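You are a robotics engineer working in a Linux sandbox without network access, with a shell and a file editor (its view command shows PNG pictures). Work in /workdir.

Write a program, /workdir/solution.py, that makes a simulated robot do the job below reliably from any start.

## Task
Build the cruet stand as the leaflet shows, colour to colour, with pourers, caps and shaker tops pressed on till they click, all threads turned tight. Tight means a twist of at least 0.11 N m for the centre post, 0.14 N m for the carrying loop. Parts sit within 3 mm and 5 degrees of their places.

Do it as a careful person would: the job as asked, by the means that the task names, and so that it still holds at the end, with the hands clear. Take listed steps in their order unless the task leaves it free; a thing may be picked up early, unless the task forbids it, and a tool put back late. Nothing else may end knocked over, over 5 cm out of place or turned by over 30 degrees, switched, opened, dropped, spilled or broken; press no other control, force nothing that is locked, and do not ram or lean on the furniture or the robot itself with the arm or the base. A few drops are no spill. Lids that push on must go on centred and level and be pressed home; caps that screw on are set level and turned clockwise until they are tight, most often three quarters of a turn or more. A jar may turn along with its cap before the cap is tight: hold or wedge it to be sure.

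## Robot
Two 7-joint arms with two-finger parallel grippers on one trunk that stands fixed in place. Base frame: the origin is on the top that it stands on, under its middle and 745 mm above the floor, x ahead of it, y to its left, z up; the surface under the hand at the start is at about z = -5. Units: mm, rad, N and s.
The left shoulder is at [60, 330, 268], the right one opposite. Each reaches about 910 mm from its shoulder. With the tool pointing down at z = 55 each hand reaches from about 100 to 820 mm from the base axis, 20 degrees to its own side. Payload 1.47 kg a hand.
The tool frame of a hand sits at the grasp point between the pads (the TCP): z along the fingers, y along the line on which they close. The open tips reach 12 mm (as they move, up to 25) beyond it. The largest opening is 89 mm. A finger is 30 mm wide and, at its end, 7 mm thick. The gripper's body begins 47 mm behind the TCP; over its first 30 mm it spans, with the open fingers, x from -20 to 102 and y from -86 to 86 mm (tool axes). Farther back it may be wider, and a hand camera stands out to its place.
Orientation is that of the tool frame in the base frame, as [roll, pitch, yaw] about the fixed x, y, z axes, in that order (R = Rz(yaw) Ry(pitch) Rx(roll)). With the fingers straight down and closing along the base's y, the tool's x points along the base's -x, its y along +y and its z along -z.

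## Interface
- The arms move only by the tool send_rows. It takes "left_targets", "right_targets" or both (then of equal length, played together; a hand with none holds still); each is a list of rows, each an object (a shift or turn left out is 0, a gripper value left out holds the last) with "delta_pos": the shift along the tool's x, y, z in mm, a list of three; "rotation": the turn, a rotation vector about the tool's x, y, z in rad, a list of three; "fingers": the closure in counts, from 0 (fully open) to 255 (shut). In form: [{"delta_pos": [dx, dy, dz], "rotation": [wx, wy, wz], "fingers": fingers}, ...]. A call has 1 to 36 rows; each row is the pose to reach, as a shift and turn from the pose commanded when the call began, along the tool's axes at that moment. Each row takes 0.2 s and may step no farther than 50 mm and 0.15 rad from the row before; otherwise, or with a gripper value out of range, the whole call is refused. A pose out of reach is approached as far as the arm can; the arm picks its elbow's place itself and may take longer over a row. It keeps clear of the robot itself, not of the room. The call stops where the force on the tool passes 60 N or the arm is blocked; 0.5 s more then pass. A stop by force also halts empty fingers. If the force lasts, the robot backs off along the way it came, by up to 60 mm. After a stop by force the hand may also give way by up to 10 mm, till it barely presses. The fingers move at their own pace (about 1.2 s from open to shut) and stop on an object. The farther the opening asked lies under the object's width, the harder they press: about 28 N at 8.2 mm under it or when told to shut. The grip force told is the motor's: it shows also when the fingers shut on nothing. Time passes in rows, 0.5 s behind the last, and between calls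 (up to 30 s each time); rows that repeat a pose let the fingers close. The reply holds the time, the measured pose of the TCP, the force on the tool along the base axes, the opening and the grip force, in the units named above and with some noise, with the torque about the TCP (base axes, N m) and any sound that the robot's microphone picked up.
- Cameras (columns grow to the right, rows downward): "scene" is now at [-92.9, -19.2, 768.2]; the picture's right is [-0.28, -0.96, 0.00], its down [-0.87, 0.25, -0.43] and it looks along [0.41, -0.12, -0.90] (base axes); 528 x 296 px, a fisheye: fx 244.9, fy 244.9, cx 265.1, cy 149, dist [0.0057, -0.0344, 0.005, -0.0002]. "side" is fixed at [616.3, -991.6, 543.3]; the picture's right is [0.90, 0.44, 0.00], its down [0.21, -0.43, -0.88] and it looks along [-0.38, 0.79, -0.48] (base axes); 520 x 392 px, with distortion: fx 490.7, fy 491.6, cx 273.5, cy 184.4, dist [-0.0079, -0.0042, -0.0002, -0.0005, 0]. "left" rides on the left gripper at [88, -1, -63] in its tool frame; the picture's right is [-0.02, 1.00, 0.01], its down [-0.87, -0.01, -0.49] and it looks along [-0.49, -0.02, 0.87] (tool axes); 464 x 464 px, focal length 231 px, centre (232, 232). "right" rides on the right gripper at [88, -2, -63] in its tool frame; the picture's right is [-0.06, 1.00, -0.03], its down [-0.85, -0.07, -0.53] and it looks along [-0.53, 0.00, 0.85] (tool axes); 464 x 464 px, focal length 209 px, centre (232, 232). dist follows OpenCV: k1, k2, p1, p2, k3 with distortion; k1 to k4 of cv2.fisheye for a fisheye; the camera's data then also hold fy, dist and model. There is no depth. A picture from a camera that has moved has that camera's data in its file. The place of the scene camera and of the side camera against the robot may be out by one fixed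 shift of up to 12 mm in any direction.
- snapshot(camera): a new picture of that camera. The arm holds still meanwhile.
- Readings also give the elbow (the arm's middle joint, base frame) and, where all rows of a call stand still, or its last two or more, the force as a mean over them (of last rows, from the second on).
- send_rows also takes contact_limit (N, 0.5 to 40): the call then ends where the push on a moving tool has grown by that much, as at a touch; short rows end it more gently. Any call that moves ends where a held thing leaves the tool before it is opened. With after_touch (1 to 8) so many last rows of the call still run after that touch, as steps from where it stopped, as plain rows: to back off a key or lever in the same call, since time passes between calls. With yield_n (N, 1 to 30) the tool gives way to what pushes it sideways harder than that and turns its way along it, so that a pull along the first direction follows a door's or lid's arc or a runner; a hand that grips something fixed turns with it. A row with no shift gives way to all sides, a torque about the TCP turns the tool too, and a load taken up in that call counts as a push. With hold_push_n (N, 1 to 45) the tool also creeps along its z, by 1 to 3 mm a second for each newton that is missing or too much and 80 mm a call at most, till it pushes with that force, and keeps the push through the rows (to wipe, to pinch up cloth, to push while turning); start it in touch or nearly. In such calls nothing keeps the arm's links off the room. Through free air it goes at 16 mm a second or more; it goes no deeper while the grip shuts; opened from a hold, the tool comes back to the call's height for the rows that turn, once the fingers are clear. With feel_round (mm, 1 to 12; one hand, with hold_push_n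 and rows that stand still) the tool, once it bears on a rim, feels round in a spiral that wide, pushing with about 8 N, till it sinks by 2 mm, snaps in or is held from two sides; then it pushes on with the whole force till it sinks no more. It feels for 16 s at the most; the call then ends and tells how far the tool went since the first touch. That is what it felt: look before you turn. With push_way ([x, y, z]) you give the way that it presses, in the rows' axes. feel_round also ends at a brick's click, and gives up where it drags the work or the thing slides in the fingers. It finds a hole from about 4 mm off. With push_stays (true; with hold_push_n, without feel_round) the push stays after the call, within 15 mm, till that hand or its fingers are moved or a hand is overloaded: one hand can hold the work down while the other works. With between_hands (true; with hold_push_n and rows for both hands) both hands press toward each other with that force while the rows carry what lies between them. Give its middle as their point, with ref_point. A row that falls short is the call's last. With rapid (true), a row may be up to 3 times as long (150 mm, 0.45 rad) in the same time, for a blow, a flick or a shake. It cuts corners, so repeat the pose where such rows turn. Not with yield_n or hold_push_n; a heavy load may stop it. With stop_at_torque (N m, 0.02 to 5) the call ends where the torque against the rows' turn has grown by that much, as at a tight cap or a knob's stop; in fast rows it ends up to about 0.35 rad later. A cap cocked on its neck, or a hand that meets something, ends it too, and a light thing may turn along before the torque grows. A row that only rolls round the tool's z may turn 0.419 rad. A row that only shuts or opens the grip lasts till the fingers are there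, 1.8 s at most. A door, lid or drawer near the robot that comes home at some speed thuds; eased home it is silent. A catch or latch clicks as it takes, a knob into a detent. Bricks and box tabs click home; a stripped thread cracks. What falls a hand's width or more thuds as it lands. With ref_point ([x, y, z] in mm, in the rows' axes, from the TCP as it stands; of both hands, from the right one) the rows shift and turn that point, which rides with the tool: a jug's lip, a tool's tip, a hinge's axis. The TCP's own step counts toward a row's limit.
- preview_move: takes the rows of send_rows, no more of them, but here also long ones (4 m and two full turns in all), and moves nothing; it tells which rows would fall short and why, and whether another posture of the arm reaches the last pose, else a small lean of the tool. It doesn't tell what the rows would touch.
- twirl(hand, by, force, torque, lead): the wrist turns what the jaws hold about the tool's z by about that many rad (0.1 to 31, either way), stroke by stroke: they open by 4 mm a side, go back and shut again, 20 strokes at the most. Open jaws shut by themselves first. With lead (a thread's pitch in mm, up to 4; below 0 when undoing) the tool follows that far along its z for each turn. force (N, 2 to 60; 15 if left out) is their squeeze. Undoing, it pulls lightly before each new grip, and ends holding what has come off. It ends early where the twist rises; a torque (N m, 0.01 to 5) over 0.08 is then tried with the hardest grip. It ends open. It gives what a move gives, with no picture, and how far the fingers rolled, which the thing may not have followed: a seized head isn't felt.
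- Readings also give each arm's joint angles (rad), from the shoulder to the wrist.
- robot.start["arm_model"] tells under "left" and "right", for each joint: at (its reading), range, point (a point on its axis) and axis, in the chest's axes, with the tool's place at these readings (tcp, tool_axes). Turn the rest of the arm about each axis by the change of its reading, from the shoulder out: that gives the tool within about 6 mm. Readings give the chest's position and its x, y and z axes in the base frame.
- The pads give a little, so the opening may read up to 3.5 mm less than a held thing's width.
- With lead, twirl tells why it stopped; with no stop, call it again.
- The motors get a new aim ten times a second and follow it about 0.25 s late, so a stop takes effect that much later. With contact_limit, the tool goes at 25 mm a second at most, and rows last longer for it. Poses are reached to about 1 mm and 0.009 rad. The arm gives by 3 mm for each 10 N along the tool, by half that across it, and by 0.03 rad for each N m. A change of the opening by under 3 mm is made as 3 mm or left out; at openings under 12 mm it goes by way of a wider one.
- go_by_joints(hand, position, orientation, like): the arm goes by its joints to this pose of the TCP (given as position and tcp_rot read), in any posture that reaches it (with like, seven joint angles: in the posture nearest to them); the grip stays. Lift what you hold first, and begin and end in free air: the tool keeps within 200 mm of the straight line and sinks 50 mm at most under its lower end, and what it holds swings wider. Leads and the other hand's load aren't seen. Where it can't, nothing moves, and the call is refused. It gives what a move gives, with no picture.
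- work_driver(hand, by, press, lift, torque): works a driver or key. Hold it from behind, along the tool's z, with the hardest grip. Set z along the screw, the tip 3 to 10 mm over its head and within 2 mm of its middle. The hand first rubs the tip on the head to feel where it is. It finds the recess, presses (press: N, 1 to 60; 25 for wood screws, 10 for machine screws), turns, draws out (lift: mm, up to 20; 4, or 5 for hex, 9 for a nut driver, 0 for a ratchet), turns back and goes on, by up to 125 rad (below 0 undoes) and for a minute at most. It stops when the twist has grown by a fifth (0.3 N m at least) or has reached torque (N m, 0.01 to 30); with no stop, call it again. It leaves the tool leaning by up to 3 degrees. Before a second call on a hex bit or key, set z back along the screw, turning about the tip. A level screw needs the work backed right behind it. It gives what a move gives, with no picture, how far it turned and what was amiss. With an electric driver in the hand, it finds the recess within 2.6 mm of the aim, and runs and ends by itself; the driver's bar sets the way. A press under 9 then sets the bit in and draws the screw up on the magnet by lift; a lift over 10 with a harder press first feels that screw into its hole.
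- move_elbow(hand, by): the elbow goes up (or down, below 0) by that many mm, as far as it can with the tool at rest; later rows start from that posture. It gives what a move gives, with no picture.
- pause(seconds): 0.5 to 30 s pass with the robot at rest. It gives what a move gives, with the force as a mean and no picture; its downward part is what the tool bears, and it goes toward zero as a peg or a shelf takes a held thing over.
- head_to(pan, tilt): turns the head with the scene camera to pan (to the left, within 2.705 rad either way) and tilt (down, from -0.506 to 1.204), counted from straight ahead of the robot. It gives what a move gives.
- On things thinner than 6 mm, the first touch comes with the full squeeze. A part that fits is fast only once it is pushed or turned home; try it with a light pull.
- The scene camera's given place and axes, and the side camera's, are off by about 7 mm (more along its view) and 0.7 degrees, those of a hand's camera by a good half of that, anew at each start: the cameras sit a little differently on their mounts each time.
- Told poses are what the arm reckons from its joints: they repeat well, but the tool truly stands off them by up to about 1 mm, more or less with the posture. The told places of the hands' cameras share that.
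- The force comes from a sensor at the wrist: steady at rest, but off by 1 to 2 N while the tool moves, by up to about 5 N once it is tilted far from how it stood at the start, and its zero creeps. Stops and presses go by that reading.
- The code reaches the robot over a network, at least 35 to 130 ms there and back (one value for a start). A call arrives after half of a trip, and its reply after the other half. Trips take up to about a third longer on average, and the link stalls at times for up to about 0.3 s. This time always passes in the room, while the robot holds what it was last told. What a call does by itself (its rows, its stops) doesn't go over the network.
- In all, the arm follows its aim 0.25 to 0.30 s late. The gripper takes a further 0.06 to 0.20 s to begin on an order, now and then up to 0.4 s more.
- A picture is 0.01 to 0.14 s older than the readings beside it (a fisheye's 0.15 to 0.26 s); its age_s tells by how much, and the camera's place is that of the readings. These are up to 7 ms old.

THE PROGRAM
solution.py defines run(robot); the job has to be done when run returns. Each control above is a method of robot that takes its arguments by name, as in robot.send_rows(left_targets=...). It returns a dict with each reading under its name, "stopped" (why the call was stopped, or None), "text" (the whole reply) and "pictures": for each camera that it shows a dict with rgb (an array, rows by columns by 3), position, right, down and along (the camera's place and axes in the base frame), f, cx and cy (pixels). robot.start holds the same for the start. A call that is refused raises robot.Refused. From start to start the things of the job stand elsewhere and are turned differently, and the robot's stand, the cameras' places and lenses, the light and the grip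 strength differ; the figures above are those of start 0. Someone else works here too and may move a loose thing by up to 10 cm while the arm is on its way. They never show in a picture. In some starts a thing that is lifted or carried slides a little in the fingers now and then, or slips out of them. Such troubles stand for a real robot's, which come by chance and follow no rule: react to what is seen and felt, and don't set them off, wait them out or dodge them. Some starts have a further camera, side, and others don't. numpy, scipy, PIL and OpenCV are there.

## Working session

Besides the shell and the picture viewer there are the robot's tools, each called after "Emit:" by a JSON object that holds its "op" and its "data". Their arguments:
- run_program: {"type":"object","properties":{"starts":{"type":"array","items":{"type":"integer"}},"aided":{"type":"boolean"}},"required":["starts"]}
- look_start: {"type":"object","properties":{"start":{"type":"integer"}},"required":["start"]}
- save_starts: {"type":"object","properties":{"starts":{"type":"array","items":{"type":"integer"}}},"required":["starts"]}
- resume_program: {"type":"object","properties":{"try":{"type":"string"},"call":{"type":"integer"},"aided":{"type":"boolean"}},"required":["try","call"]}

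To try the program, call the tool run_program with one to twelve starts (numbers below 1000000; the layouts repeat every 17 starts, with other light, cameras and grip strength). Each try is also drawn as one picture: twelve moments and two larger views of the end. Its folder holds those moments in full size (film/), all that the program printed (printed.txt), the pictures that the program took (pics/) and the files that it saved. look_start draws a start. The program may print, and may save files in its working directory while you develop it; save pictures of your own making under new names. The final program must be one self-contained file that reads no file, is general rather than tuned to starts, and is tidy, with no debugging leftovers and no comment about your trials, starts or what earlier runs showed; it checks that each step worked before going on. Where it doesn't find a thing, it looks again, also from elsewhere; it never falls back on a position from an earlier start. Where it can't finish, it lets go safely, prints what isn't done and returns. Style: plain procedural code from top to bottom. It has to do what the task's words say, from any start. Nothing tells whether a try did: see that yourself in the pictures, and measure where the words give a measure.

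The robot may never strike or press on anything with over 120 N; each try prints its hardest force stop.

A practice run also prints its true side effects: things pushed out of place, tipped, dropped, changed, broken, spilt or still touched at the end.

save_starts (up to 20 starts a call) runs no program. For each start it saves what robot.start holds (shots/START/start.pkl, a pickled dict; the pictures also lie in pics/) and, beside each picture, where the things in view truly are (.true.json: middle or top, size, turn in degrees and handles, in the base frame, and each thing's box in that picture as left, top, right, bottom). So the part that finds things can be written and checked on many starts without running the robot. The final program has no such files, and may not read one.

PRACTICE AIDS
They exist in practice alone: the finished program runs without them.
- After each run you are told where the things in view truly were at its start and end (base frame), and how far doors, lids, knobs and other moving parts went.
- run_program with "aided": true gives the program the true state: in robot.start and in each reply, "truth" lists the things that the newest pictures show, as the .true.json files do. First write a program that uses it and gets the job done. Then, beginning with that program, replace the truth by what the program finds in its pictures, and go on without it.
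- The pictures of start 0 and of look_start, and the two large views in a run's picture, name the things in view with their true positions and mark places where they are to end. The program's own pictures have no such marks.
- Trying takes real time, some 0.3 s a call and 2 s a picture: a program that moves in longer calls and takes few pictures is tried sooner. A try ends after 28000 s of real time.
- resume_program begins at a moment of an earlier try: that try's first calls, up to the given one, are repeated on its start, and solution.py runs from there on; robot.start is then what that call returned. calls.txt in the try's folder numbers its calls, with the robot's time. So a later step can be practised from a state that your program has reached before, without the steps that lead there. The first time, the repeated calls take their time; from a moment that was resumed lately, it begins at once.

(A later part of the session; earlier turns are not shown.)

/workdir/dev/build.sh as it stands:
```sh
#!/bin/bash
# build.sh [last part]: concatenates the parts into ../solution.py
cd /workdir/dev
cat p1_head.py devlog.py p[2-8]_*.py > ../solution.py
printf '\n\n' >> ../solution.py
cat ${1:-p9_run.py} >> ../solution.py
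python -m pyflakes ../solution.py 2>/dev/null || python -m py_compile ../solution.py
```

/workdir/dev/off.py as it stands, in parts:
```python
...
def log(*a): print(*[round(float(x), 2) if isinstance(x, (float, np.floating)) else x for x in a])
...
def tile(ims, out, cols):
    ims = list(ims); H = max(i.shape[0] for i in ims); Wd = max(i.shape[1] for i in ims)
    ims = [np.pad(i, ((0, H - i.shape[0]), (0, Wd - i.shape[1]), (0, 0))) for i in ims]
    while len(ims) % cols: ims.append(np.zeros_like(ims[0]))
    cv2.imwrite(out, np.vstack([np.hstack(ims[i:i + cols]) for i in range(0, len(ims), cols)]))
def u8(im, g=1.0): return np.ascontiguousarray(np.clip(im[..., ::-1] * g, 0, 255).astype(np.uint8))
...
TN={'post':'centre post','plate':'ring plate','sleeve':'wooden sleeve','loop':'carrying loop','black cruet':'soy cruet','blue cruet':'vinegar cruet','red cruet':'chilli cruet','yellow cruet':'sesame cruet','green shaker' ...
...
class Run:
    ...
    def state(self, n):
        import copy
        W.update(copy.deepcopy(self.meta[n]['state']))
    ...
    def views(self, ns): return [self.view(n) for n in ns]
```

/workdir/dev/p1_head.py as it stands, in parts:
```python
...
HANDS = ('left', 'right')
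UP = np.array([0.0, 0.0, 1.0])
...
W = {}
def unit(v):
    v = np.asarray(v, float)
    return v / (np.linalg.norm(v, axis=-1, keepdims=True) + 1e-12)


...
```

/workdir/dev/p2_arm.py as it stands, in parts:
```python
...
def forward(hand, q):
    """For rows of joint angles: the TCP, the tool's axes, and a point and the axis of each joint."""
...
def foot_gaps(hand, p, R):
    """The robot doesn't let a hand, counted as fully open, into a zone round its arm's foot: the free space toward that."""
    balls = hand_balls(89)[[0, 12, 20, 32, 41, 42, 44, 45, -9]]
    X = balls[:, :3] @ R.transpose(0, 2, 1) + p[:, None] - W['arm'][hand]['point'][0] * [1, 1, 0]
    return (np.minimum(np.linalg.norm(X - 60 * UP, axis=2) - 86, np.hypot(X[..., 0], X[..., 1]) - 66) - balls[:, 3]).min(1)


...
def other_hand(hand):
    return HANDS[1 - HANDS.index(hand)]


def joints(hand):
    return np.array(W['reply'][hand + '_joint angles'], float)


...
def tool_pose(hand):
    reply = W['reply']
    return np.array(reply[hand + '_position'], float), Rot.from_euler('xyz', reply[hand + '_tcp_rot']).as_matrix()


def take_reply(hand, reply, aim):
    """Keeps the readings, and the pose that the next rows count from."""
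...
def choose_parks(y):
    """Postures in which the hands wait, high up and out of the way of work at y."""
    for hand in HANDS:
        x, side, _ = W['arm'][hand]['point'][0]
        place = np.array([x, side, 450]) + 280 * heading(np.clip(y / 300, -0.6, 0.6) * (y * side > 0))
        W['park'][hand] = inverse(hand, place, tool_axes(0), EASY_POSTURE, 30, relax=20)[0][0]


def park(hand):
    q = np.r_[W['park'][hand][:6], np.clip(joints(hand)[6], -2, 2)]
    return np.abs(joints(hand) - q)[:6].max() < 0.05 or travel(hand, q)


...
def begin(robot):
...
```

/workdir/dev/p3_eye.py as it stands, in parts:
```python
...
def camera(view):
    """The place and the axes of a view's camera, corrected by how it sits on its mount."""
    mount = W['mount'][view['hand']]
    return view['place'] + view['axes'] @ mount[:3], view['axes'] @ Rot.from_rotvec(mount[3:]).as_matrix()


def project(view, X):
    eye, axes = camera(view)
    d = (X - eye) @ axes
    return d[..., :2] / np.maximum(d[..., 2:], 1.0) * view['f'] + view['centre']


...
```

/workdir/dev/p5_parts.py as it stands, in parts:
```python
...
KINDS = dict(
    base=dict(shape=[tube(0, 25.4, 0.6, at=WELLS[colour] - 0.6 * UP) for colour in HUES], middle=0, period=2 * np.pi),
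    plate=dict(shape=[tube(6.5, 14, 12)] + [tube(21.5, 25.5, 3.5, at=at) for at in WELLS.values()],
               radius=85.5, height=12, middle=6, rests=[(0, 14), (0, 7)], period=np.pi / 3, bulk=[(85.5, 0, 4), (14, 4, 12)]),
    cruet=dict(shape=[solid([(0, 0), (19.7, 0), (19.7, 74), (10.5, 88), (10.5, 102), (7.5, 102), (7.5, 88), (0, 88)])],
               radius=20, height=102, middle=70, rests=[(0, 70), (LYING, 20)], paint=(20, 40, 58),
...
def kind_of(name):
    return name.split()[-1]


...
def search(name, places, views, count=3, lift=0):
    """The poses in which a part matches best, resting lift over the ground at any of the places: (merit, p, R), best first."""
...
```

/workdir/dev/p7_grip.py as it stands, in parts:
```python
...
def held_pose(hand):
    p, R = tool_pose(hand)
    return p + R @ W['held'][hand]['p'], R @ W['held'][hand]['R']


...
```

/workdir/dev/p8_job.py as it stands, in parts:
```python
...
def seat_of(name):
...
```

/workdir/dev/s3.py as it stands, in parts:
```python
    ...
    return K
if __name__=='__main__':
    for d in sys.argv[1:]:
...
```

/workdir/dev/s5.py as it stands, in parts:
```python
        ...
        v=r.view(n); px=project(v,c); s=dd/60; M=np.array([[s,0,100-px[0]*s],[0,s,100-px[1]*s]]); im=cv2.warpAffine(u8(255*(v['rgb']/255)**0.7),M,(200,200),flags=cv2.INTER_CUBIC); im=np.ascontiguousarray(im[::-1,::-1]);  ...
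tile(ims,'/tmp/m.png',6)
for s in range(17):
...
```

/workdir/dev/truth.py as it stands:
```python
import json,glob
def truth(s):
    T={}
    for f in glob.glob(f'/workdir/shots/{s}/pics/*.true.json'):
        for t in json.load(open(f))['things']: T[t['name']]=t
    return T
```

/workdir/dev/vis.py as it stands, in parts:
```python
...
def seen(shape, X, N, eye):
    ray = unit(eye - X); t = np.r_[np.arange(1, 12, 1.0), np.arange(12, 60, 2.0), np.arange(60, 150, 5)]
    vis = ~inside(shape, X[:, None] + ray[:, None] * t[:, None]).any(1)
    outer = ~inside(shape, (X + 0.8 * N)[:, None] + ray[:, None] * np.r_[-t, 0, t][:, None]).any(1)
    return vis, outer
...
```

```bash
cd /workdir/dev && grep -h refused ../runs/023_start35/log.txt ../runs/023_start38/log.txt | sed 's/  */ /g; s/\] [a-zA-Z][^]]*$/]/' | cut -c1-130; ./lg ../runs/023_start35 | sed -n '/== loop 0/,/== loop 2/p' | grep -v "snap\|refused" | cut -c1-150 | tail -32
```

```text
[369.0 448] refused left [0.22 0.45 0.04 1.82 0.34 2.01 0.29] [ 0.48 -0.45 0.07 1.91 0.59 0.56 -1.58]
[369.0 448] refused left [0.11 0.36 0.03 1.96 0.46 1.92 0.37] [ 0.48 -0.45 0.07 1.91 0.59 0.56 -1.58]
[369.0 449] refused left [-0.03 0.14 0.04 2.06 0.61 1.98 0.53] [ 0.48 -0.45 0.07 1.91 0.59 0.56 -1.58]
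[369.0 449] refused left [0.36 0.51 0.03 1.72 0.2 2.08 0.19] [ 0.48 -0.45 0.07 1.91 0.59 0.56 -1.58]
[889.4 1030] refused right [ 1.13 0.39 0.26 1.64 -0.46 1.26 -1.15] [ 1.15 0.37 0.3 1.27 -0.44 1.62 -1.28]
[889.4 1031] refused right [ 0.99 0.28 0.51 1.55 -0.49 1.4 -1.38] [ 1.15 0.37 0.3 1.27 -0.44 1.62 -1.28]
[982.6 1129] refused right [ 0.92 0.24 0.53 1.94 -0.15 1.03 -0.15] [-0.03 -0.56 0.02 1.91 0.01 1.8 -2.01]
[1047.0 1187] refused right [0.66 0.58 0.15 1.59 0.77 1.18 1.12] [ 0.52 -0.45 0.12 1.9 0.5 0.86 -1.72]
[1047.0 1188] refused right [0.67 0.76 0.15 1.28 0.64 1.43 1.05] [ 0.52 -0.45 0.12 1.9 0.5 0.86 -1.72]
[1047.0 1188] refused right [0.68 0.44 0.15 1.82 0.93 0.93 1.19] [ 0.52 -0.45 0.12 1.9 0.5 0.86 -1.72]
[1079.2 1219] refused right [0.66 0.58 0.15 1.58 0.77 1.18 1.12] [ 0.55 -0.45 0.08 1.89 0.47 0.9 -1.73]
[1079.2 1219] refused right [0.67 0.76 0.15 1.28 0.64 1.44 1.05] [ 0.55 -0.45 0.08 1.89 0.47 0.9 -1.73]
[1079.2 1220] refused right [0.67 0.44 0.15 1.82 0.92 0.94 1.19] [ 0.55 -0.45 0.08 1.89 0.47 0.9 -1.73]
[1109.3 1250] refused right [0.56 0.55 0.11 1.43 0.72 1.41 1.16] [ 0.41 0. 0.04 2.68 1.41 0.81 -2.52]
[1313.8 1500] refused left [-0.29 -0.59 -0.72 2.74 1.58 0.47 1.6 ] [-0.31 -0.92 -1.29 2.81 2.37 -0.56 2.59]
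[1313.8 1500] refused left [-0.26 -0.5 -0.7 2.65 1.52 0.52 1.55] [-0.31 -0.92 -1.29 2.81 2.37 -0.56 2.59]
[1313.8 1501] refused left [-0.26 -0.44 -0.64 2.57 1.47 0.56 1.52] [-0.31 -0.92 -1.29 2.81 2.37 -0.56 2.59]
[743.0 890] refused right [ 1.37 -0.69 -0.19 2.44 2.71 -1.19 1.03] [ 0.74 -0.45 -0.07 2.24 1.2 0.01 -0.43]
[743.0 891] refused right [ 0.84 -0.45 -0.02 1.9 1.99 -0.42 0.37] [ 0.74 -0.45 -0.07 2.24 1.2 0.01 -0.43]
[1194.5 1457] refused left [ 0.25 -0.67 1.1 2.94 0.71 1.09 2.72] [ 0.89 -0.23 0.29 2.83 0.13 1.28 0.01]
[1194.5 1457] refused left [ 0.55 -0.66 1.1 2.95 0.63 1.04 2.54] [ 0.89 -0.23 0.29 2.83 0.13 1.28 0.01]
[1384.2 1692] refused left [ 0.98 0.31 0.5 1.63 -0.51 1.33 -1.26] [ 0.02 -0.56 -0.01 1.91 -0.01 1.8 -0.57]
[1384.2 1692] refused left [ 1.04 0.43 0.45 1.45 -0.5 1.47 -1.04] [ 0.02 -0.56 -0.01 1.91 -0.01 1.8 -0.57]
352 grip loop ('left', -68, 0, 1.9, 3.7, 4.7) [0.38 0.08 0.08 2.54 1.75 0.3 -2.07]
355 . left [469.9 119.7 105.9] e [0.58 0.23 0.55] F [0.2 0.5 -0.6] T [-0.07 0.04 -0.02] w 37.2 0.3
358 . left [468.7 28. 641.6] e [0.03 -0.04 -1.41] F [-0.1 -0.2 -0.7] T [-0.01 -0.07 0.08] w 37.2 0.0
361 . left [454.2 133.9 71.2] e [0.23 0.1 0.55] F [-0.1 -0.2 -0.9] T [-0.01 -0.05 0.07] w 37.2 0.1
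361 still there loop 0.49
363 . left [465.6 116.4 42.8] e [0.08 -0.04 0.26] F [-0.1 0. -0.7] T [-0.03 -0.06 0.06] w 37.2 0.0
364 . left [465.7 116.2 43.1] e [0.18 -0.24 0.56] F [0.4 -0.8 0.8] T [-0.01 -0.07 0.07] w 26.0 27.4
364 in hand loop [-4.7 0.17 5.18] [0. -6.45 -0.] 0.45 0.41 0.49
365 . left [465.3 116.4 82.6] e [-0.22 -0.04 0.06] F [0. -0.1 -0.7] T [0. -0.04 0.06] w 26.0 27.6
369 . left [469.7 27.9 640.6] e [0.47 -0.83 -1.31] F [0. -0.1 -1.] T [-0.03 -0.06 0.06] w 26.0 27.7
369 grip loop ('left', -60, 0, 0.0, 3.9, 4.8) [1.17 0.55 0.16 1.86 -0.74 1.31 2.55]
375 . left [322.8 -55.3 74.3] e [-0.23 0.3 0.31] F [0.4 0.4 -0.6] T [-0.06 0.08 -0.03] w 26.0 27.8
378 . left [323.2 -55.7 43.2] e [0.17 -0.1 0.21] F [0.6 0.6 -0.4] T [-0.09 0.1 -0.03] w 26.0 27.7
380 . left [323.1 -55.7 43.] e [0.07 -0.1 0.01] F [0.6 0.7 -0.2] T [-0.1 0.11 -0.03] w 33.2 0.0
381 . left [308.2 -70.6 71.7] e [-0.57 -0.19 0.39] F [0.5 0.6 -0.6] T [-0.06 0.08 -0.04] w 33.2 0.1
381 == loop 1
381 grip loop ('left', -60, 0, 0.0, 2.7, 3.7) [1.17 0.55 0.16 1.86 -0.74 1.31 2.55]
383 . left [308.7 -71.1 143.2] e [0.39 0.08 0.56] F [0.7 0.5 -0.8] T [-0.03 0.09 -0.02] w 33.2 0.0
384 . left [311.8 -76.2 102.7] e [0.11 -0. 0.23] F [0.1 0.4 -0.5] T [-0.06 0.02 0.03] w 33.2 0.1
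386 . left [311.8 -76.3 102.8] e [0.11 -0.1 0.33] F [0. 0.2 -0.5] T [-0.04 0. 0.03] w 88.9 0.1
389 . left [320.1 -48.7 105.5] e [-0.03 -0.34 -0.2] F [0.1 0.7 -0.5] T [-0.1 0.04 -0.01] w 88.9 0.0
389 measured loop 0.0 0.48 0.0 [333.93 -44.76 23.09] [-0.67 -0.7 -0.25] [-1.4 -1.71 -1.06] [51, 52]
389 grip loop ('left', -60, 0, 0.3, 2.9, 3.5) [1.19 0.59 0.14 1.8 -0.7 1.35 2.5]
391 . left [320.1 -48.6 105.4] e [-0.03 -0.24 -0.3] F [0.2 0.6 -0.2] T [-0.1 0.06 0.] w 37.2 0.1
394 . left [292.4 -20. 492.9] e [0.12 -0.15 -0.3] F [0.3 0.4 -0.8] T [-0.06 0. -0.02] w 37.2 0.0
396 . left [305. -79.3 65.7] e [0.2 -0.2 0.08] F [0.5 0.4 -0.3] T [-0.05 0.1 -0.03] w 37.2 0.0
396 still there loop 0.48
398 . left [321.2 -60.3 40.9] e [0.67 0.1 0.34] F [0.5 0.6 -0.3] T [-0.08 0.1 -0.05] w 37.2 0.1
399 . left [320.9 -60.5 40.8] e [0.37 -0.1 0.24] F [0.4 0.4 -0.3] T [-0.08 0.09 -0.05] w 31.9 28.1
400 . left [320.9 -60.4 40.8] e [0.37 0. 0.24] F [0.5 0.5 -0.1] T [-0.09 0.12 -0.04] w 42.9 0.2
402 . left [304.7 -79.3 65.9] e [-0.1 -0.2 0.28] F [0.6 0.8 -0.4] T [-0.09 0.1 -0.06] w 42.9 0.0
402 == loop 2
```

```bash
cd /workdir/dev && sed -n 300,303p ../runs/023_start35/calls.txt | cut -c1-300; cat > r1.py <<'EOF'
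from off import *
import re
for d in sorted(glob.glob('/workdir/runs/%s_*'%sys.argv[1])):
    r=Run(d); n=1; seen=set()
    for l in open(d+'/log.txt'):
        m=re.search(r'snap (\d+)',l)
        if m: n=int(m[1])
        m=re.search(r'refused (\w+) \[(.*?)\] \[(.*?)\]',l)
        if m:
            hand=m[1]; q=np.array(m[2].split(),float); q0=np.array(m[3].split(),float); key=(hand,tuple(np.round(q0,0)),tuple(np.round(q/1.5,0)))
            if key in seen: continue
            seen.add(key); r.state(n); way=np.linspace(q0,q,21); tcp,axes,*piv=forward(hand,way)
            bulge=np.linalg.norm(tcp-np.linspace(tcp[0],tcp[-1],21),axis=1).max(); sink=min(tcp[0,2],tcp[-1,2])-tcp[:,2].min()
            o=other_hand(hand); t2,a2,*p2=forward(o,W['park'][o])
            def chain(t,a,p): 
                P=np.vstack([p[0]*[1,1,0],p[1],p[3],p[5],t-247*a[:,2],t]); return np.vstack([np.linspace(P[i],P[i+1],10,endpoint=False) for i in range(5)]+[t,t+a@[90,0,-80]])
            B=chain(t2[0],a2[0],p2[0][0]); D=np.array([np.linalg.norm(chain(tcp[i],axes[i],piv[0][i])[:,None]-B,axis=2) for i in range(21)])
            A=np.array([chain(tcp[i],axes[i],piv[0][i]) for i in range(21)]); M=np.hypot(A[...,0]+20,A[...,1]); S=np.linalg.norm(A[:,30:,None]-A[:,None,:15],axis=3)
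            print(r.s,hand[0],q,'held' if W['held'] else '-',tcp[-1].round(),'b%.0f s%.0f'%(bulge,sink),'oth %.0f'%D.min(),np.array(np.unravel_index(D.argmin(),D.shape)),'mast %.0f'%M.min(),'self %.0f'%S.min(),'foot %.0f'%foot_gaps(hand,tcp,axes).min())
EOF
python r1.py 023 | sed 's/  */ /g; s/\[ /[/g'
```

```text
300 592.2 s go_by_joints
301 594.1 s send_rows
302 599.5 s send_rows
303 601.4 s send_rows
35 l [0.22 0.45 0.04 1.82 0.34 2.01 0.29] held [332. 169. 188.] b132 s0 oth 332 [6 51 51] mast 314 self 306 foot 210
35 r [1.13 0.39 0.26 1.64 -0.46 1.26 -1.15] held [255. 192. 199.] b7 s0 oth 127 [15 51 10] mast 156 self 443 foot 404
35 r [0.92 0.24 0.53 1.94 -0.15 1.03 -0.15] - [142. 173. 172.] b149 s0 oth 98 [20 51 9] mast 148 self 327 foot 133
35 r [0.66 0.58 0.15 1.59 0.77 1.18 1.12] held [370. 190. 159.] b47 s0 oth 340 [20 50 6] mast 296 self 405 foot 310
35 r [0.67 0.76 0.15 1.28 0.64 1.43 1.05] held [377. 196. 160.] b52 s0 oth 344 [20 50 6] mast 296 self 405 foot 310
35 r [0.56 0.55 0.11 1.43 0.72 1.41 1.16] held [425. 145. 230.] b42 s0 oth 409 [18 50 8] mast 319 self 267 foot 193
35 l [-0.29 -0.59 -0.72 2.74 1.58 0.47 1.6 ] held [360. 631. 246.] b104 s0 oth 653 [0 17 16] mast 322 self 180 foot 57
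38 r [1.37 -0.69 -0.19 2.44 2.71 -1.19 1.03] held [228. -195. 294.] b77 s0 oth 403 [0 50 51] mast 233 self 138 foot 24
38 r [0.84 -0.45 -0.02 1.9 1.99 -0.42 0.37] held [484. -107. 626.] b26 s0 oth 403 [0 50 51] mast 287 self 349 foot 305
38 l [0.25 -0.67 1.1 2.94 0.71 1.09 2.72] - [118. 170. 47.] b25 s0 oth 416 [0 40 10] mast 184 self 113 foot 7
38 l [0.98 0.31 0.5 1.63 -0.51 1.33 -1.26] held [227. -196. 255.] b132 s0 oth 124 [20 51 10] mast 153 self 327 foot 168
39 l [-0.4 -0.65 0.46 2.39 -2.54 -1.18 -1.1 ] held [270. 179. 287.] b110 s0 oth 497 [14 50 50] mast 255 self 167 foot 60
39 l [0.59 -0.45 -0.1 2.36 0.62 -0.6 0.13] held [541. 218. 609.] b102 s0 oth 497 [8 51 51] mast 312 self 328 foot 313
39 l [-0.51 -0.45 -0.52 1.9 -0.66 -0.25 -0.62] - [302. 750. 786.] b146 s0 oth 641 [20 20 21] mast 311 self 307 foot 249
39 r [1. 0.49 0.51 2. -0.12 1.23 0.3 ] - [79. 66. 51.] b79 s0 oth 154 [20 40 10] mast 119 self 389 foot 253
39 r [1. 0.48 0.51 2.01 -0.12 1.23 0.3 ] - [79. 64. 52.] b0 s0 oth 156 [20 40 10] mast 118 self 388 foot 272
39 l [1.64 -0.78 -0.54 2.55 2.44 -1.15 1.11] held [278. 217. 247.] b54 s0 oth 516 [20 30 48] mast 283 self 138 foot 41
39 l [-0.02 -0.6 0.14 2.56 -0.55 -0.63 -0.19] held [481. 156. 574.] b98 s0 oth 466 [20 51 43] mast 316 self 290 foot 279
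39 l [1.11 -0.53 -0.19 2.47 2.71 -1. 1.05] held [276. 206. 249.] b57 s0 oth 487 [20 30 48] mast 280 self 158 foot 61
39 l [0.67 -0.33 0.08 2.39 2.82 -0.89 1.12] held [312. 202. 226.] b63 s0 oth 462 [20 30 49] mast 286 self 205 foot 111
40 l [0.65 0.87 0.14 1.09 0.54 1.63 0.94] held [392. -166. 154.] b61 s0 oth 370 [13 50 50] mast 307 self 405 foot 305
40 l [0.61 0.67 0.15 1.44 0.66 1.37 1.02] held [387. -162. 155.] b53 s0 oth 367 [20 50 6] mast 312 self 405 foot 305
40 r [1.05 0.52 0.36 1.96 -1.17 0.62 -1.36] - [221. 243. 67.] b69 s0 oth 110 [13 51 10] mast 63 self 396 foot 368
40 r [1.3 -0.6 -0.18 2.51 2.72 -1.04 1.06] held [237. -183. 251.] b77 s0 oth 452 [1 50 51] mast 234 self 140 foot 42
40 r [-0.5 -0.81 0.46 2.58 -2.48 -1.17 -1.14] held [248. -199. 251.] b100 s0 oth 368 [4 51 46] mast 232 self 124 foot 25
43 r [1.26 -0.66 -0.01 2.43 2.82 -1.19 1.09] held [195. -179. 296.] b120 s0 oth 466 [20 30 25] mast 196 self 144 foot 31
43 r [0.03 -0.67 0.24 2.14 -0.66 -0.59 0.67] held [354. -58. 787.] b109 s0 oth 398 [20 50 40] mast 287 self 366 foot 179
43 r [-0.03 -0.67 0.31 2.11 -0.66 -0.61 0.81] held [342. -35. 791.] b116 s0 oth 377 [20 50 40] mast 271 self 371 foot 179
43 r [1.26 -0.45 0.5 1.9 0.23 1.44 -0.03] - [-85. 47. 425.] b66 s0 oth 210 [17 51 17] mast 4 self 150 foot 49
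43 r [1.37 -0.45 0.33 1.9 0.23 1.57 -0.06] - [-54. 19. 426.] b31 s0 oth 230 [18 51 18] mast 2 self 213 foot 117
43 l [0.69 0.79 0.14 1.15 0.56 1.65 0.96] held [359. -174. 183.] b80 s0 oth 337 [20 50 7] mast 301 self 407 foot 252
43 l [0.65 0.59 0.14 1.48 0.68 1.39 1.04] held [362. -170. 187.] b72 s0 oth 342 [20 50 7] mast 306 self 407 foot 252
43 r [0.88 -0.58 0.01 2.23 1.26 0.05 0.34] held [410. 7. 592.] b100 s0 oth 302 [14 50 44] mast 269 self 351 foot 301
43 r [1.16 -0.58 0.08 2.51 2.83 -1.09 1.29] held [198. -178. 255.] b88 s0 oth 314 [0 50 51] mast 184 self 150 foot 54
43 r [0.01 -0.71 0.13 2.57 -2.72 -1.11 -1.15] held [221. -208. 257.] b97 s0 oth 310 [5 50 46] mast 214 self 117 foot 18
43 r [1.06 -0.75 -0.1 2.51 0.93 -0.86 0.37] held [415. -183. 635.] b91 s0 oth 326 [0 50 43] mast 266 self 289 foot 179
```

```bash
cd /workdir/dev && cat > e15.py <<'EOF'
def raw(hand, q):
    tcp, axes = forward(hand, q)[:2]
    try:
        take_reply(hand, W['robot'].go_by_joints(hand=hand, position=tcp[0].tolist(), like=list(map(float, q)), orientation=Rot.from_matrix(axes[0]).as_euler('xyz').tolist()), None)
        return 'ok%.2f' % np.abs(joints(hand) - q).max()
    except W['robot'].Refused as e:
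        return 'NO'

def run(robot):
    begin(robot); choose_parks(167)
    for h in HANDS: park(h)
    for hand, q1, q0 in [('right', [0.66, 0.58, 0.15, 1.59, 0.77, 1.18, 1.12], [0.52, -0.45, 0.12, 1.9, 0.5, 0.86, -1.72]),
                         ('right', [0.84, -0.45, -0.02, 1.9, 1.99, -0.42, 0.37], [0.74, -0.45, -0.07, 2.24, 1.2, 0.01, -0.43]),
                         ('left', [0.22, 0.45, 0.04, 1.82, 0.34, 2.01, 0.29], [0.48, -0.45, 0.07, 1.91, 0.59, 0.56, -1.58])]:
        q0, q1 = np.array(q0), np.array(q1); raw(other_hand(hand), W['park'][other_hand(hand)])
        print(hand, raw(hand, q0), 'whole', raw(hand, q1), 'back', raw(hand, q0), 'parts', [raw(hand, q0 + t * (q1 - q0)) for t in (0.25, 0.5, 0.75, 1)])
EOF
./build.sh e15.py; cat >> r1.py <<'EOF'
EOF
cat > r2.py <<'EOF'
from off import *
import re
for d in sorted(glob.glob('/workdir/runs/%s_*'%sys.argv[1])):
    r=Run(d); n=1; seen=set()
    for l in open(d+'/log.txt'):
        m=re.search(r'refused (\w+) \[(.*?)\] \[(.*?)\]',l)
        if m:
            hand=m[1]; q=np.array(m[2].split(),float); q0=np.array(m[3].split(),float); key=(hand,tuple(np.round(q0,0)),tuple(np.round(q/1.5,0)))
            if key in seen: continue
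            seen.add(key); way=np.linspace(q0,q,21); tcp,axes,*piv=forward(hand,way); g=axes[:,2]
            a0=np.degrees(np.arccos((g@g[0]).clip(-1,1))); a1=np.degrees(np.arccos((g@g[-1]).clip(-1,1)))
            print('%d%s%.2f: %.0f/%.0f/%.0f dq%.1f'%(r.s,hand[0],q[0],a0[-1],a0.max(),np.degrees(Rot.from_matrix(axes[0].T@axes[-1]).magnitude()),abs(q-q0).max()),end=' | ')
EOF
python r2.py 023
```

```text
35l0.22: 111/113/171 dq1.9 | 35r1.13: 1/1/1 dq0.4 | 35r0.92: 2/7/19 dq1.9 | 35r0.66: 78/92/172 dq2.8 | 35r0.67: 79/90/177 dq2.8 | 35r0.56: 93/94/154 dq3.7 | 35l-0.29: 92/92/147 dq1.0 | 38r1.37: 91/96/155 dq1.5 | 38r0.84: 90/90/94 dq0.8 | 38l0.25: 63/63/180 dq2.7 | 38l0.98: 20/20/132 dq1.0 | 39l-0.40: 53/53/119 dq1.2 | 39l0.59: 157/157/164 dq2.0 | 39l-0.51: 115/115/116 dq0.9 | 39r1.00: 43/43/70 dq0.9 | 39r1.00: 1/1/14 dq0.1 | 39l1.64: 48/48/70 dq1.1 | 39l-0.02: 151/151/167 dq1.9 | 39l1.11: 48/48/80 dq1.4 | 39l0.67: 49/49/93 dq1.5 | 40l0.65: 97/97/138 dq2.1 | 40l0.61: 97/97/147 dq2.2 | 40r1.05: 79/79/118 dq1.2 | 40r1.30: 77/79/137 dq1.5 | 40r-0.50: 100/100/128 dq1.8 | 43r1.26: 80/80/81 dq1.3 | 43r0.03: 142/142/152 dq2.1 | 43r-0.03: 139/139/147 dq2.1 | 43r1.26: 54/54/67 dq0.8 | 43r1.37: 37/37/53 dq0.5 | 43l0.69: 63/63/127 dq2.5 | 43l0.65: 63/64/139 dq2.6 | 43r0.88: 111/111/125 dq1.5 | 43r1.16: 80/81/131 dq1.5 | 43r0.01: 108/108/139 dq2.0 | 43r1.06: 137/137/140 dq1.7 | 
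```

Emit:
{"op": "run_program", "data": {"starts": [35], "aided": true}}

```text
start 35: the program ran to its end; ended at 52 s after 26 calls; force stops 0; side effects: none; picture: runs/024_start35/film.png
truly, at the start (base frame, mm): ring plate middle [411.0, 450.0, 22.0], turned 7.0 degrees; wooden sleeve middle [466.0, 231.0, 53.0], turned 23.0 degrees; soy cruet middle [453.0, 12.0, 59.0], turned -119.0 degrees; vinegar cruet middle [400.0, -219.0, 59.0], turned -67.0 degrees; chilli cruet middle [308.0, 580.0, 59.0], turned 102.0 degrees; sesame cruet middle [472.0, -102.0, 59.0], turned -170.0 degrees; pepper shaker middle [387.0, 589.0, 47.0], turned 92.0 degrees; spice shaker middle [549.0, -194.0, 47.0], turned -142.0 degrees; centre post middle [368.0, 298.0, 79.0], turned 37.0 degrees; carrying loop middle [457.0, 122.0, 17.0], turned -136.0 degrees; black pourer middle [235.0, -190.0, 20.0], turned -16.0 degrees; black spout cap middle [116.0, 550.0, 9.0], turned -159.0 degrees; blue pourer middle [140.0, 171.0, 12.0], turned -82.0 degrees; blue spout cap middle [222.0, -126.0, 17.0], turned -83.0 degrees; red pourer middle [97.0, -152.0, 12.0], turned 121.0 degrees; red spout cap middle [100.0, 476.0, 9.0], turned -17.0 degrees
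truly, at the end (base frame, mm): ring plate middle [411.0, 450.0, 22.0], turned 7.0 degrees; wooden sleeve middle [466.0, 231.0, 53.0], turned 23.0 degrees; soy cruet middle [453.0, 12.0, 59.0], turned -119.0 degrees; vinegar cruet middle [400.0, -219.0, 59.0], turned -67.0 degrees; chilli cruet middle [308.0, 580.0, 59.0], turned 102.0 degrees; sesame cruet middle [472.0, -102.0, 59.0], turned -170.0 degrees; pepper shaker middle [387.0, 589.0, 47.0], turned 92.0 degrees; spice shaker middle [549.0, -194.0, 47.0], turned -142.0 degrees; centre post middle [368.0, 298.0, 79.0], turned 37.0 degrees; carrying loop middle [457.0, 122.0, 17.0], turned -136.0 degrees; black pourer middle [235.0, -190.0, 20.0], turned -16.0 degrees; black spout cap middle [116.0, 550.0, 9.0], turned -159.0 degrees; blue pourer middle [140.0, 171.0, 12.0], turned -82.0 degrees; blue spout cap middle [222.0, -126.0, 17.0], turned -83.0 degrees; red pourer middle [97.0, -152.0, 12.0], turned 121.0 degrees; red spout cap middle [100.0, 476.0, 9.0], turned -17.0 degrees
right ok0.01 whole ok0.01 back ok0.02 parts ['ok0.01', 'ok0.04', 'ok0.03', 'ok0.01']
right ok0.02 whole ok0.03 back ok0.02 parts ['ok0.03', 'ok0.03', 'ok0.04', 'ok0.01']
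left ok0.02 whole ok0.01 back ok0.04 parts ['ok0.01', 'ok0.02', 'ok0.05', 'ok0.00']
```

```bash
cd /workdir/dev; ./lg ../runs/023_start38 | sed -n '/== plate 0/,/== plate 2/p' | grep -A7 "still there" | grep -v "snap\|refused" | cut -c1-220; ./lg ../runs/023_start40 | sed -n '/== blue cruet 0/,/== blue cruet 1/p' | grep -A9 "still there" | grep -v "snap" | cut -c1-220;  ./lg ../runs/023_start40 | sed -n '/== red pourer 0/,/== red pourer 2/p' | grep  "thud\|measured" | cut -c1-250
```

```text
243 still there plate 0.54
246 . left [454.3 208. 31.4] e [0.72 0.06 -0.33] F [-0.1 0.2 -0.3] T [-0.04 -0.02 0.] w 41.2 0.1
247 . left [454.2 208.1 33.9] e [0.62 0.16 2.17] F [-0.3 0.1 1.4] T [-0.01 -0.02 0.] w 0.0 16.4 stopped in row 1: the held thing left the tool
249 . left [454.4 208.5 33.4] e [0.2 0.4 -0.5] F [-0.6 0. 1.] T [0.04 0.01 0.02] w 46.8 0.3
250 . left [453.2 210.6 66.] e [0.2 0.75 -0.67] F [-0.1 0.1 -0.4] T [-0.02 -0.02 0.01] w 46.8 0.0
250 == plate 1
250 grip plate ('left', 0, 0, 2.6, 3.5, 5.5) [0.17 0.29 0. 2.2 0.08 0.64 -2.17]
252 . left [518.6 198. 168.3] e [-0.19 0.21 0.7] F [0.1 0.3 -0.1] T [-0.04 0.01 0.] w 46.8 0.2
--
262 still there plate 0.61
264 . left [472.1 172.2 32.3] e [0.18 -0.4 -0.54] F [-0.1 0.1 -0.4] T [-0.01 -0.02 0.01] w 41.2 0.0
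266 . left [471.8 172.3 32.8] e [-0.12 -0.3 -0.04] F [-0.1 0.2 -0.3] T [-0.04 0.02 0.01] w 28.0 28.2
266 in hand plate [-0.1 -0.75 0.78] [-0.38 -0.21 -0.] 0.34 0.39 0.52
267 . left [471.7 172.5 72.9] e [-0.22 -0.1 0.06] F [0. 0. -0.1] T [0. 0. 0.01] w 0.0 8.4 stopped in row 2: the held thing left the tool
269 . left [471.8 172.4 73.] e [0.1 -0.1 0.1] F [-0.2 0.3 0.] T [-0.04 -0.03 0.] w 47.2 0.1
269 . left [471.9 174.6 67.3] e [0.31 0.16 -0.49] F [-0.2 0.2 -0.3] T [-0.04 -0.05 0.] w 47.2 0.1
597 still there blue cruet 0.59
600 . right [331. -395.3 77.1] e [-0.55 0.48 0.35] F [0.2 0.3 0.3] T [-0.04 0.04 0.02] w 51.7 0.2
602 . right [331.3 -395.4 77.2] e [-0.25 0.38 0.45] F [0.1 0.5 0.4] T [-0.04 0.02 0.01] w 39.6 27.2
602 in hand blue cruet [-1.24 0. 1.07] [-0.03 -6.13 0.01] 0.49 0.47 0.57
604 . right [331.6 -395.1 117.1] e [0.05 0.68 0.35] F [-0.8 -0.2 1.6] T [-0.04 0.05 0.01] w 21.9 5.7 stopped in row 2: the held thing left the tool
605 . right [331.7 -395.2 117.1] e [0.1 -0.1 0.] F [0. 0.3 0.1] T [-0.03 0.02 0.01] w 57.1 0.1
606 . right [352.1 -404.3 137.4] e [-0.12 -0.42 -0.44] F [-0.1 0.3 0.] T [-0.01 0.02 0.02] w 57.1 0.1
606 == blue cruet 1
1011 measured red pourer 0.0 0.52 0.0 [262.82 79.49 13.62] [-0.19 0.98 0.07] [1.54 0.28 0.43] [122, 123]
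1023 . right [293.2 62.6 155.8] e [-93.25 251.63 -204.08] F [6.1 -2.5 1.] T [0.23 0.56 -0.16] w 0.0 22.8 heard: thud stopped: the held thing left the tool
1032 measured red pourer 0.0 0.03 0.0 [315.98 72.99 14.22] [-1. -0.04 0.08] [13.1 11.16 -119.42] [126, 127]
1050 measured red pourer 0.0 0.48 0.0 [321.99 70.69 14.27] [0.18 0.98 0.] [-0.53 0.2 -0.12] [131, 132]
```

```bash
cd /workdir/dev && cat > h1.py <<'EOF'
from off import *
import re
# true in-hand offset (tool frame) at each in-hand snap
def tname(name): return TN.get(name,name.replace(' cap',' spout cap'))
if __name__=='__main__':
  for d in sorted(glob.glob('/workdir/runs/%s*'%sys.argv[1])):
    r=Run(d); s=''
    for n in range(1,len(r.meta)):
        st=r.meta[n]['state']
        if st['held']:
            r.state(n); hand=list(W['held'])[0]; name=W['held'][hand]['name']; t={t['name']:t for t in r.meta[n]['truth']}.get(tname(name))
            if t:
                p,R=held_pose(hand); e=(np.array(t['centre'])-p-KINDS[kind_of(name)]['height']/2*R[:,2])@tool_pose(hand)[1]; dt=t.get('tilt',0)-np.degrees(np.arccos(R[2,2].clip(-1,1)))
                if np.linalg.norm(e)>2.5 or abs(dt)>4: s+=' | %d %s %s %.0f'%(n,name,e.round().astype(int),dt)
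    print(r.s,s)
EOF
python h1.py 023
```

```text
35  | 63 loop [-2  2 -4] -3 | 64 loop [-2  2 -3] 6 | 129 blue pourer [1 0 0] -5
36 
38  | 121 red pourer [1 0 6] 2 | 157 red cap [2 0 3] -0
39 
40  | 53 loop [-3 -1 -1] 3 | 54 loop [-2 -1 -2] 4 | 93 green shaker [2 0 3] -0
43  | 50 loop [-2  2 -2] -2 | 51 loop [-2  1 -2] 4 | 65 blue cruet [-1  0 -3] -0 | 143 red pourer [1 0 0] -6 | 144 red pourer [1 0 0] 6
```

```bash
cd /workdir/dev && f() { ./lg ../runs/$1 | sed -n "/== $2 0/,/INSPECT $2/p" | sed -n '/poke/,$p' | grep -v "snap [0-9]" | sed 's/ e \[[^]]*\]//; s/stopped in row/stop/' | cut -c1-150 | head -$3; }; f 023_start38 "green top" 28; echo; f 023_start40 "orange top" 26
```

```text
1393 poke 0 0 1.16 [0. 0. 0.]
1394 . left [263.5 -186. 115.5] F [-1. 0.9 3.6] T [0.07 -0.13 0.01] w 41.2 26.8
1395 . left [263.6 -186.4 115.3] F [-1.6 3. 7.4] T [0.16 -0.12 0.02] w 41.2 26.4
1396 . left [263.7 -186.5 115.3] F [-2.3 3.7 10.7] T [0.19 -0.1 0.01] w 41.2 26.6
1397 . left [263.8 -186.8 115.3] F [-2.4 4.8 14.2] T [0.29 -0.03 0.03] w 41.2 26.8
1397 . left [263.8 -186.9 115.6] F [-2.4 5.9 17.] T [0.31 -0.13 0.02] w 41.2 27.1
1398 . left [264.2 -187.9 115.6] F [-2.7 6.5 20.] T [0.31 -0.1 0.02] w 41.2 27.0
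1399 . left [264.4 -188.4 115.5] F [-2.7 7.4 22.8] T [0.28 -0.1 0.] w 41.2 26.8
1400 . left [264.6 -188.9 115.3] F [-2.8 7.6 25.7] T [0.32 -0.11 0.01] w 41.2 26.6
1402 . left [264. -188.7 116.2] F [-0.9 0.4 -0.2] T [-0.06 -0.16 -0.01] w 50.4 0.2
1403 . left [251.9 -185.4 132.3] F [-0.5 0.3 -0.3] T [-0.04 -0.1 0.] w 50.4 0.1
1404 . left [251.4 -185.8 132.6] F [-1. 0.7 -0.3] T [-0.1 -0.16 -0.02] w 12.5 0.1
1405 . left [252.2 -185.3 203.2] F [-0.6 0.2 -0.1] T [-0.02 -0.11 0.] w 12.5 0.1
1407 . left [258.4 -183. 159.1] F [-0.9 0.6 0.1] T [-0.07 -0.16 0.01] w 12.5 0.1
1410 . left [261.8 -184.8 128.9] F [-1.1 0.4 0.6] T [-0.05 -0.18 0.02] w 12.5 0.2 stop 13: touch
1411 . left [261.8 -184.9 128.9] F [-1. 0.6 0.5] T [-0.07 -0.16 0.01] w 12.5 0.1 stop 3: touch
1411 press touch [-1.08 -0.66 4.82]
1412 . left [261.8 -185.1 128.8] F [-1.3 1.1 3.1] T [-0.02 -0.12 0.02] w 12.5 0.1
1412 . left [261.8 -185.2 128.7] F [-2.2 1.9 6.3] T [-0.01 -0.07 0.01] w 12.5 0.1
1413 . left [261.6 -185.6 128.7] F [-2.5 3.1 9.3] T [0.06 -0.02 0.02] w 12.5 0.0
1414 . left [261.7 -186.1 128.7] F [-3. 4.4 12.7] T [0.12 0.01 0.02] w 12.5 0.5
1415 . left [261.5 -186.1 128.5] F [-3.3 5. 15.6] T [0.19 0.03 0.03] w 12.7 0.6
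1416 . left [261.8 -186.4 128.7] F [-3.7 6.4 18.7] T [0.24 0.06 0.03] w 12.7 1.4
1416 . left [261.8 -186.9 128.5] F [-4.4 6.5 20.6] T [0.34 0.1 0.04] w 12.7 1.3
1417 . left [261.5 -187. 127.8] F [-4.1 7.7 23.1] T [0.38 0.1 0.04] w 13.2 1.9
1418 . left [261.7 -187. 127.7] F [-5.1 8.9 26.4] T [0.41 0.13 0.04] w 13.2 1.8
1419 . left [261.8 -187.3 127.7] F [-5.3 9.6 29.9] T [0.56 0.2 0.05] w 13.6 2.4
1420 . left [262.7 -188. 128.] F [-5.3 11.7 33.8] T [0.56 0.22 0.04] w 9.7 7.5

1439 poke 0 0 -0.17 [0. 0. 0.]
1439 . right [271.5 -110.3 114.6] F [-0.5 -0.9 4.8] T [0.12 -0.08 0.06] w 42.0 27.8
1440 . right [271.6 -110.1 114.6] F [-1.1 -2.6 9.7] T [0.04 -0.03 0.04] w 42.0 27.1
1441 . right [271.6 -109.2 114.6] F [-2. -4.8 14.9] T [-0.02 0. 0.05] w 42.0 27.4
1442 . right [271.5 -109.1 114.5] F [-2. -5.6 19.2] T [-0.08 0.03 0.03] w 42.0 27.0
1443 . right [271.5 -108.8 114.3] F [-2.6 -7.5 24.2] T [-0.15 0.03 0.05] w 42.0 27.5
1444 . right [271.5 -108.8 114.4] F [-0.4 -0.8 0.6] T [0.13 -0.01 0.04] w 50.8 0.1
1445 . right [259. -108. 137.] F [-0.3 -0.9 0.4] T [0.13 -0.02 0.05] w 50.8 0.2
1447 . right [259. -108. 136.9] F [-0.3 -0.9 0.2] T [0.13 -0.03 0.05] w 12.8 0.1
1448 . right [260.3 -104. 156.4] F [-0.2 -0.9 0.4] T [0.14 -0.03 0.03] w 12.8 0.1
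1451 . right [264.8 -106.7 129.2] F [-0.4 -1.1 1.5] T [0.13 -0.03 0.04] w 12.8 0.0 stop 12: touch
1452 . right [264.5 -106.8 129.2] F [-0.2 -1. 1.3] T [0.13 -0.01 0.04] w 12.8 0.5 stop 2: touch
1452 press touch [-2.5 1.44 6.84]
1453 . right [264.7 -106.3 129.] F [-0.6 -1.4 4.5] T [0.11 0.01 0.03] w 12.8 0.1
1453 . right [264.9 -105.5 128.7] F [-1.2 -2.2 9.2] T [0.14 0.05 0.01] w 12.8 0.0
1454 . right [264.9 -105.1 128.5] F [-2.3 -2. 12.9] T [0.05 0.07 0.] w 13.3 0.3
1455 . right [264.7 -105.1 128.2] F [-3.2 -2.6 14.5] T [0.15 0.15 0.01] w 13.3 1.2
1457 . right [265.1 -104. 127.6] F [-2. -2.7 17.8] T [0.05 0.27 0.01] w 12.4 0.1
1457 . right [265.2 -103.1 127.5] F [-3.6 -3.2 20.9] T [0.03 0.28 0.01] w 12.8 0.5
1458 . right [265.4 -102.2 127.4] F [-4.6 -4.3 25.3] T [-0.01 0.37 -0.01] w 12.8 0.6
1459 . right [265.7 -101.8 127.3] F [-6.1 -4.9 29.8] T [-0.07 0.47 -0.03] w 12.8 1.3
1460 . right [265.6 -101.5 127.2] F [-6.3 -5.3 33.9] T [-0.1 0.55 -0.04] w 13.3 0.7
1461 . right [265.7 -100.1 127.4] F [-7. -6.1 38.2] T [-0.15 0.59 -0.05] w 13.3 2.1
1461 . right [265.6 -99.7 127.4] F [-8.1 -5.9 40.5] T [-0.18 0.66 -0.07] w 13.3 1.7
1463 . right [265.1 -99.8 127.2] F [-9.2 -8.2 45.1] T [-0.14 0.68 -0.07] w 10.4 9.3
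1463 . right [265.2 -99.2 126.9] F [-10.3 -10.5 50.2] T [-0.2 0.74 -0.09] w 10.0 8.6
```

```bash
cd /workdir/dev && grep -h -B1 "heard: snap" ../runs/023_*/log.txt | grep -c snap; python - <<'EOF'
import re,glob
import numpy as np
for d in sorted(glob.glob('/workdir/runs/023_*')):
    out='';prev=None
    for l in open(d+'/log.txt'):
        m=re.search(r'== (\w+) (\w+)',l)
        if m: name=m[1][:3]+m[2][0]; pr=''
        if 'press touch' in l: pr='P'
        m=re.search(r'\. \w+ \[(.*?)\].* F \[(.*?)\]',l)
        if m:
            p,F=(np.array(m[i].split(),float) for i in (1,2))
            if 'heard: snap' in l: out+=' %s%s %.0f(%.0f)>%.0f dz%.1f;'%(name,pr,prev[1][2],np.hypot(*prev[1][:2]),F[2],p[2]-prev[0][2])
            prev=(p,F)
    print(d[-2:],out)
EOF
cat > v1.py <<'EOF'
from off import *
import re
ims=[]
for d,name in (('023_start38','green top'),('023_start38','orange top'),('023_start40','green top'),('023_start40','orange top'),('023_start35','green top')):
    r=Run(d); ns=eval(re.findall(r'INSPECT %s .*(\[.*\])'%name,open(r.d+'/log.txt').read())[-1]); r.state(ns[-1]); c=seat_of(name)
    for v in r.views(ns):
        dd=np.linalg.norm(camera(v)[0]-c); px=project(v,c); s=dd/70; u=unit(project(v,c+UP)-px); A=s*np.array([[-u[1],u[0]],[-u[0],-u[1]]]); M=np.c_[A,110-A@px]
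        im=cv2.warpAffine(u8(255*(v['rgb']/255)**0.7),M,(220,220),flags=cv2.INTER_CUBIC); cv2.putText(im,'%d %d'%(r.s,v['n']),(0,10),0,0.4,(0,255,255),1); ims.append(im)
tile(ims[::2]+ims[1::2],'/tmp/m.png',5)
EOF
python v1.py
```

```text
45
35  blap 20(3)>21 dz-0.9; blup 18(4)>21 dz-0.7; redpP 29(5)>32 dz-0.6; yelpP 30(7)>33 dz-0.8; blacP 32(4)>34 dz-0.8; blucP 27(3)>29 dz-0.7; redcP 36(7)>41 dz-0.4; yelcP 30(5)>32 dz-1.0; gret 14(5)>18 dz-1.1; orat 15(4)>16 dz-0.7;
36 
38  blapP 35(9)>34 dz-0.3; blupP 31(8)>34 dz-0.6; redpP 32(6)>35 dz-0.7; yelpP 31(6)>34 dz0.0; blac 20(2)>23 dz-1.4; bluc 20(3)>23 dz-1.1; redcP 26(3)>29 dz-0.5; yelcP 32(2)>34 dz-0.9;
39  blap 1(0)>1 dz-15.3; blup 12(4)>16 dz-0.9; redp 2(2)>0 dz-1.1; yelp -0(1)>-1 dz-14.6; blacP 36(4)>37 dz-1.3; blucP 38(6)>40 dz-0.7; redcP 37(7)>41 dz-0.5; gret 14(6)>17 dz-0.9; orat 19(7)>21 dz-0.8;
40  blap 0(0)>-2 dz-14.2; blup -0(0)>1 dz-15.6; redp -0(0)>1 dz-14.6; yelp 0(0)>1 dz-14.4; blac 5(0)>8 dz-0.9; bluc -0(1)>-2 dz-22.4; redc 11(2)>12 dz-1.0; yelcP 8(1)>10 dz-0.7; gret 23(4)>26 dz-1.1;
43  blapP 33(8)>36 dz-0.4; blupP 31(8)>3 dz0.2; redpP 34(5)>36 dz-0.8; yelpP 34(5)>39 dz-0.6; blacP 12(2)>14 dz-1.0; bluc 28(4)>1 dz-0.3; redc 20(3)>22 dz-0.9; gret 7(1)>9 dz-1.2; orat 7(2)>11 dz-1.2;
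```

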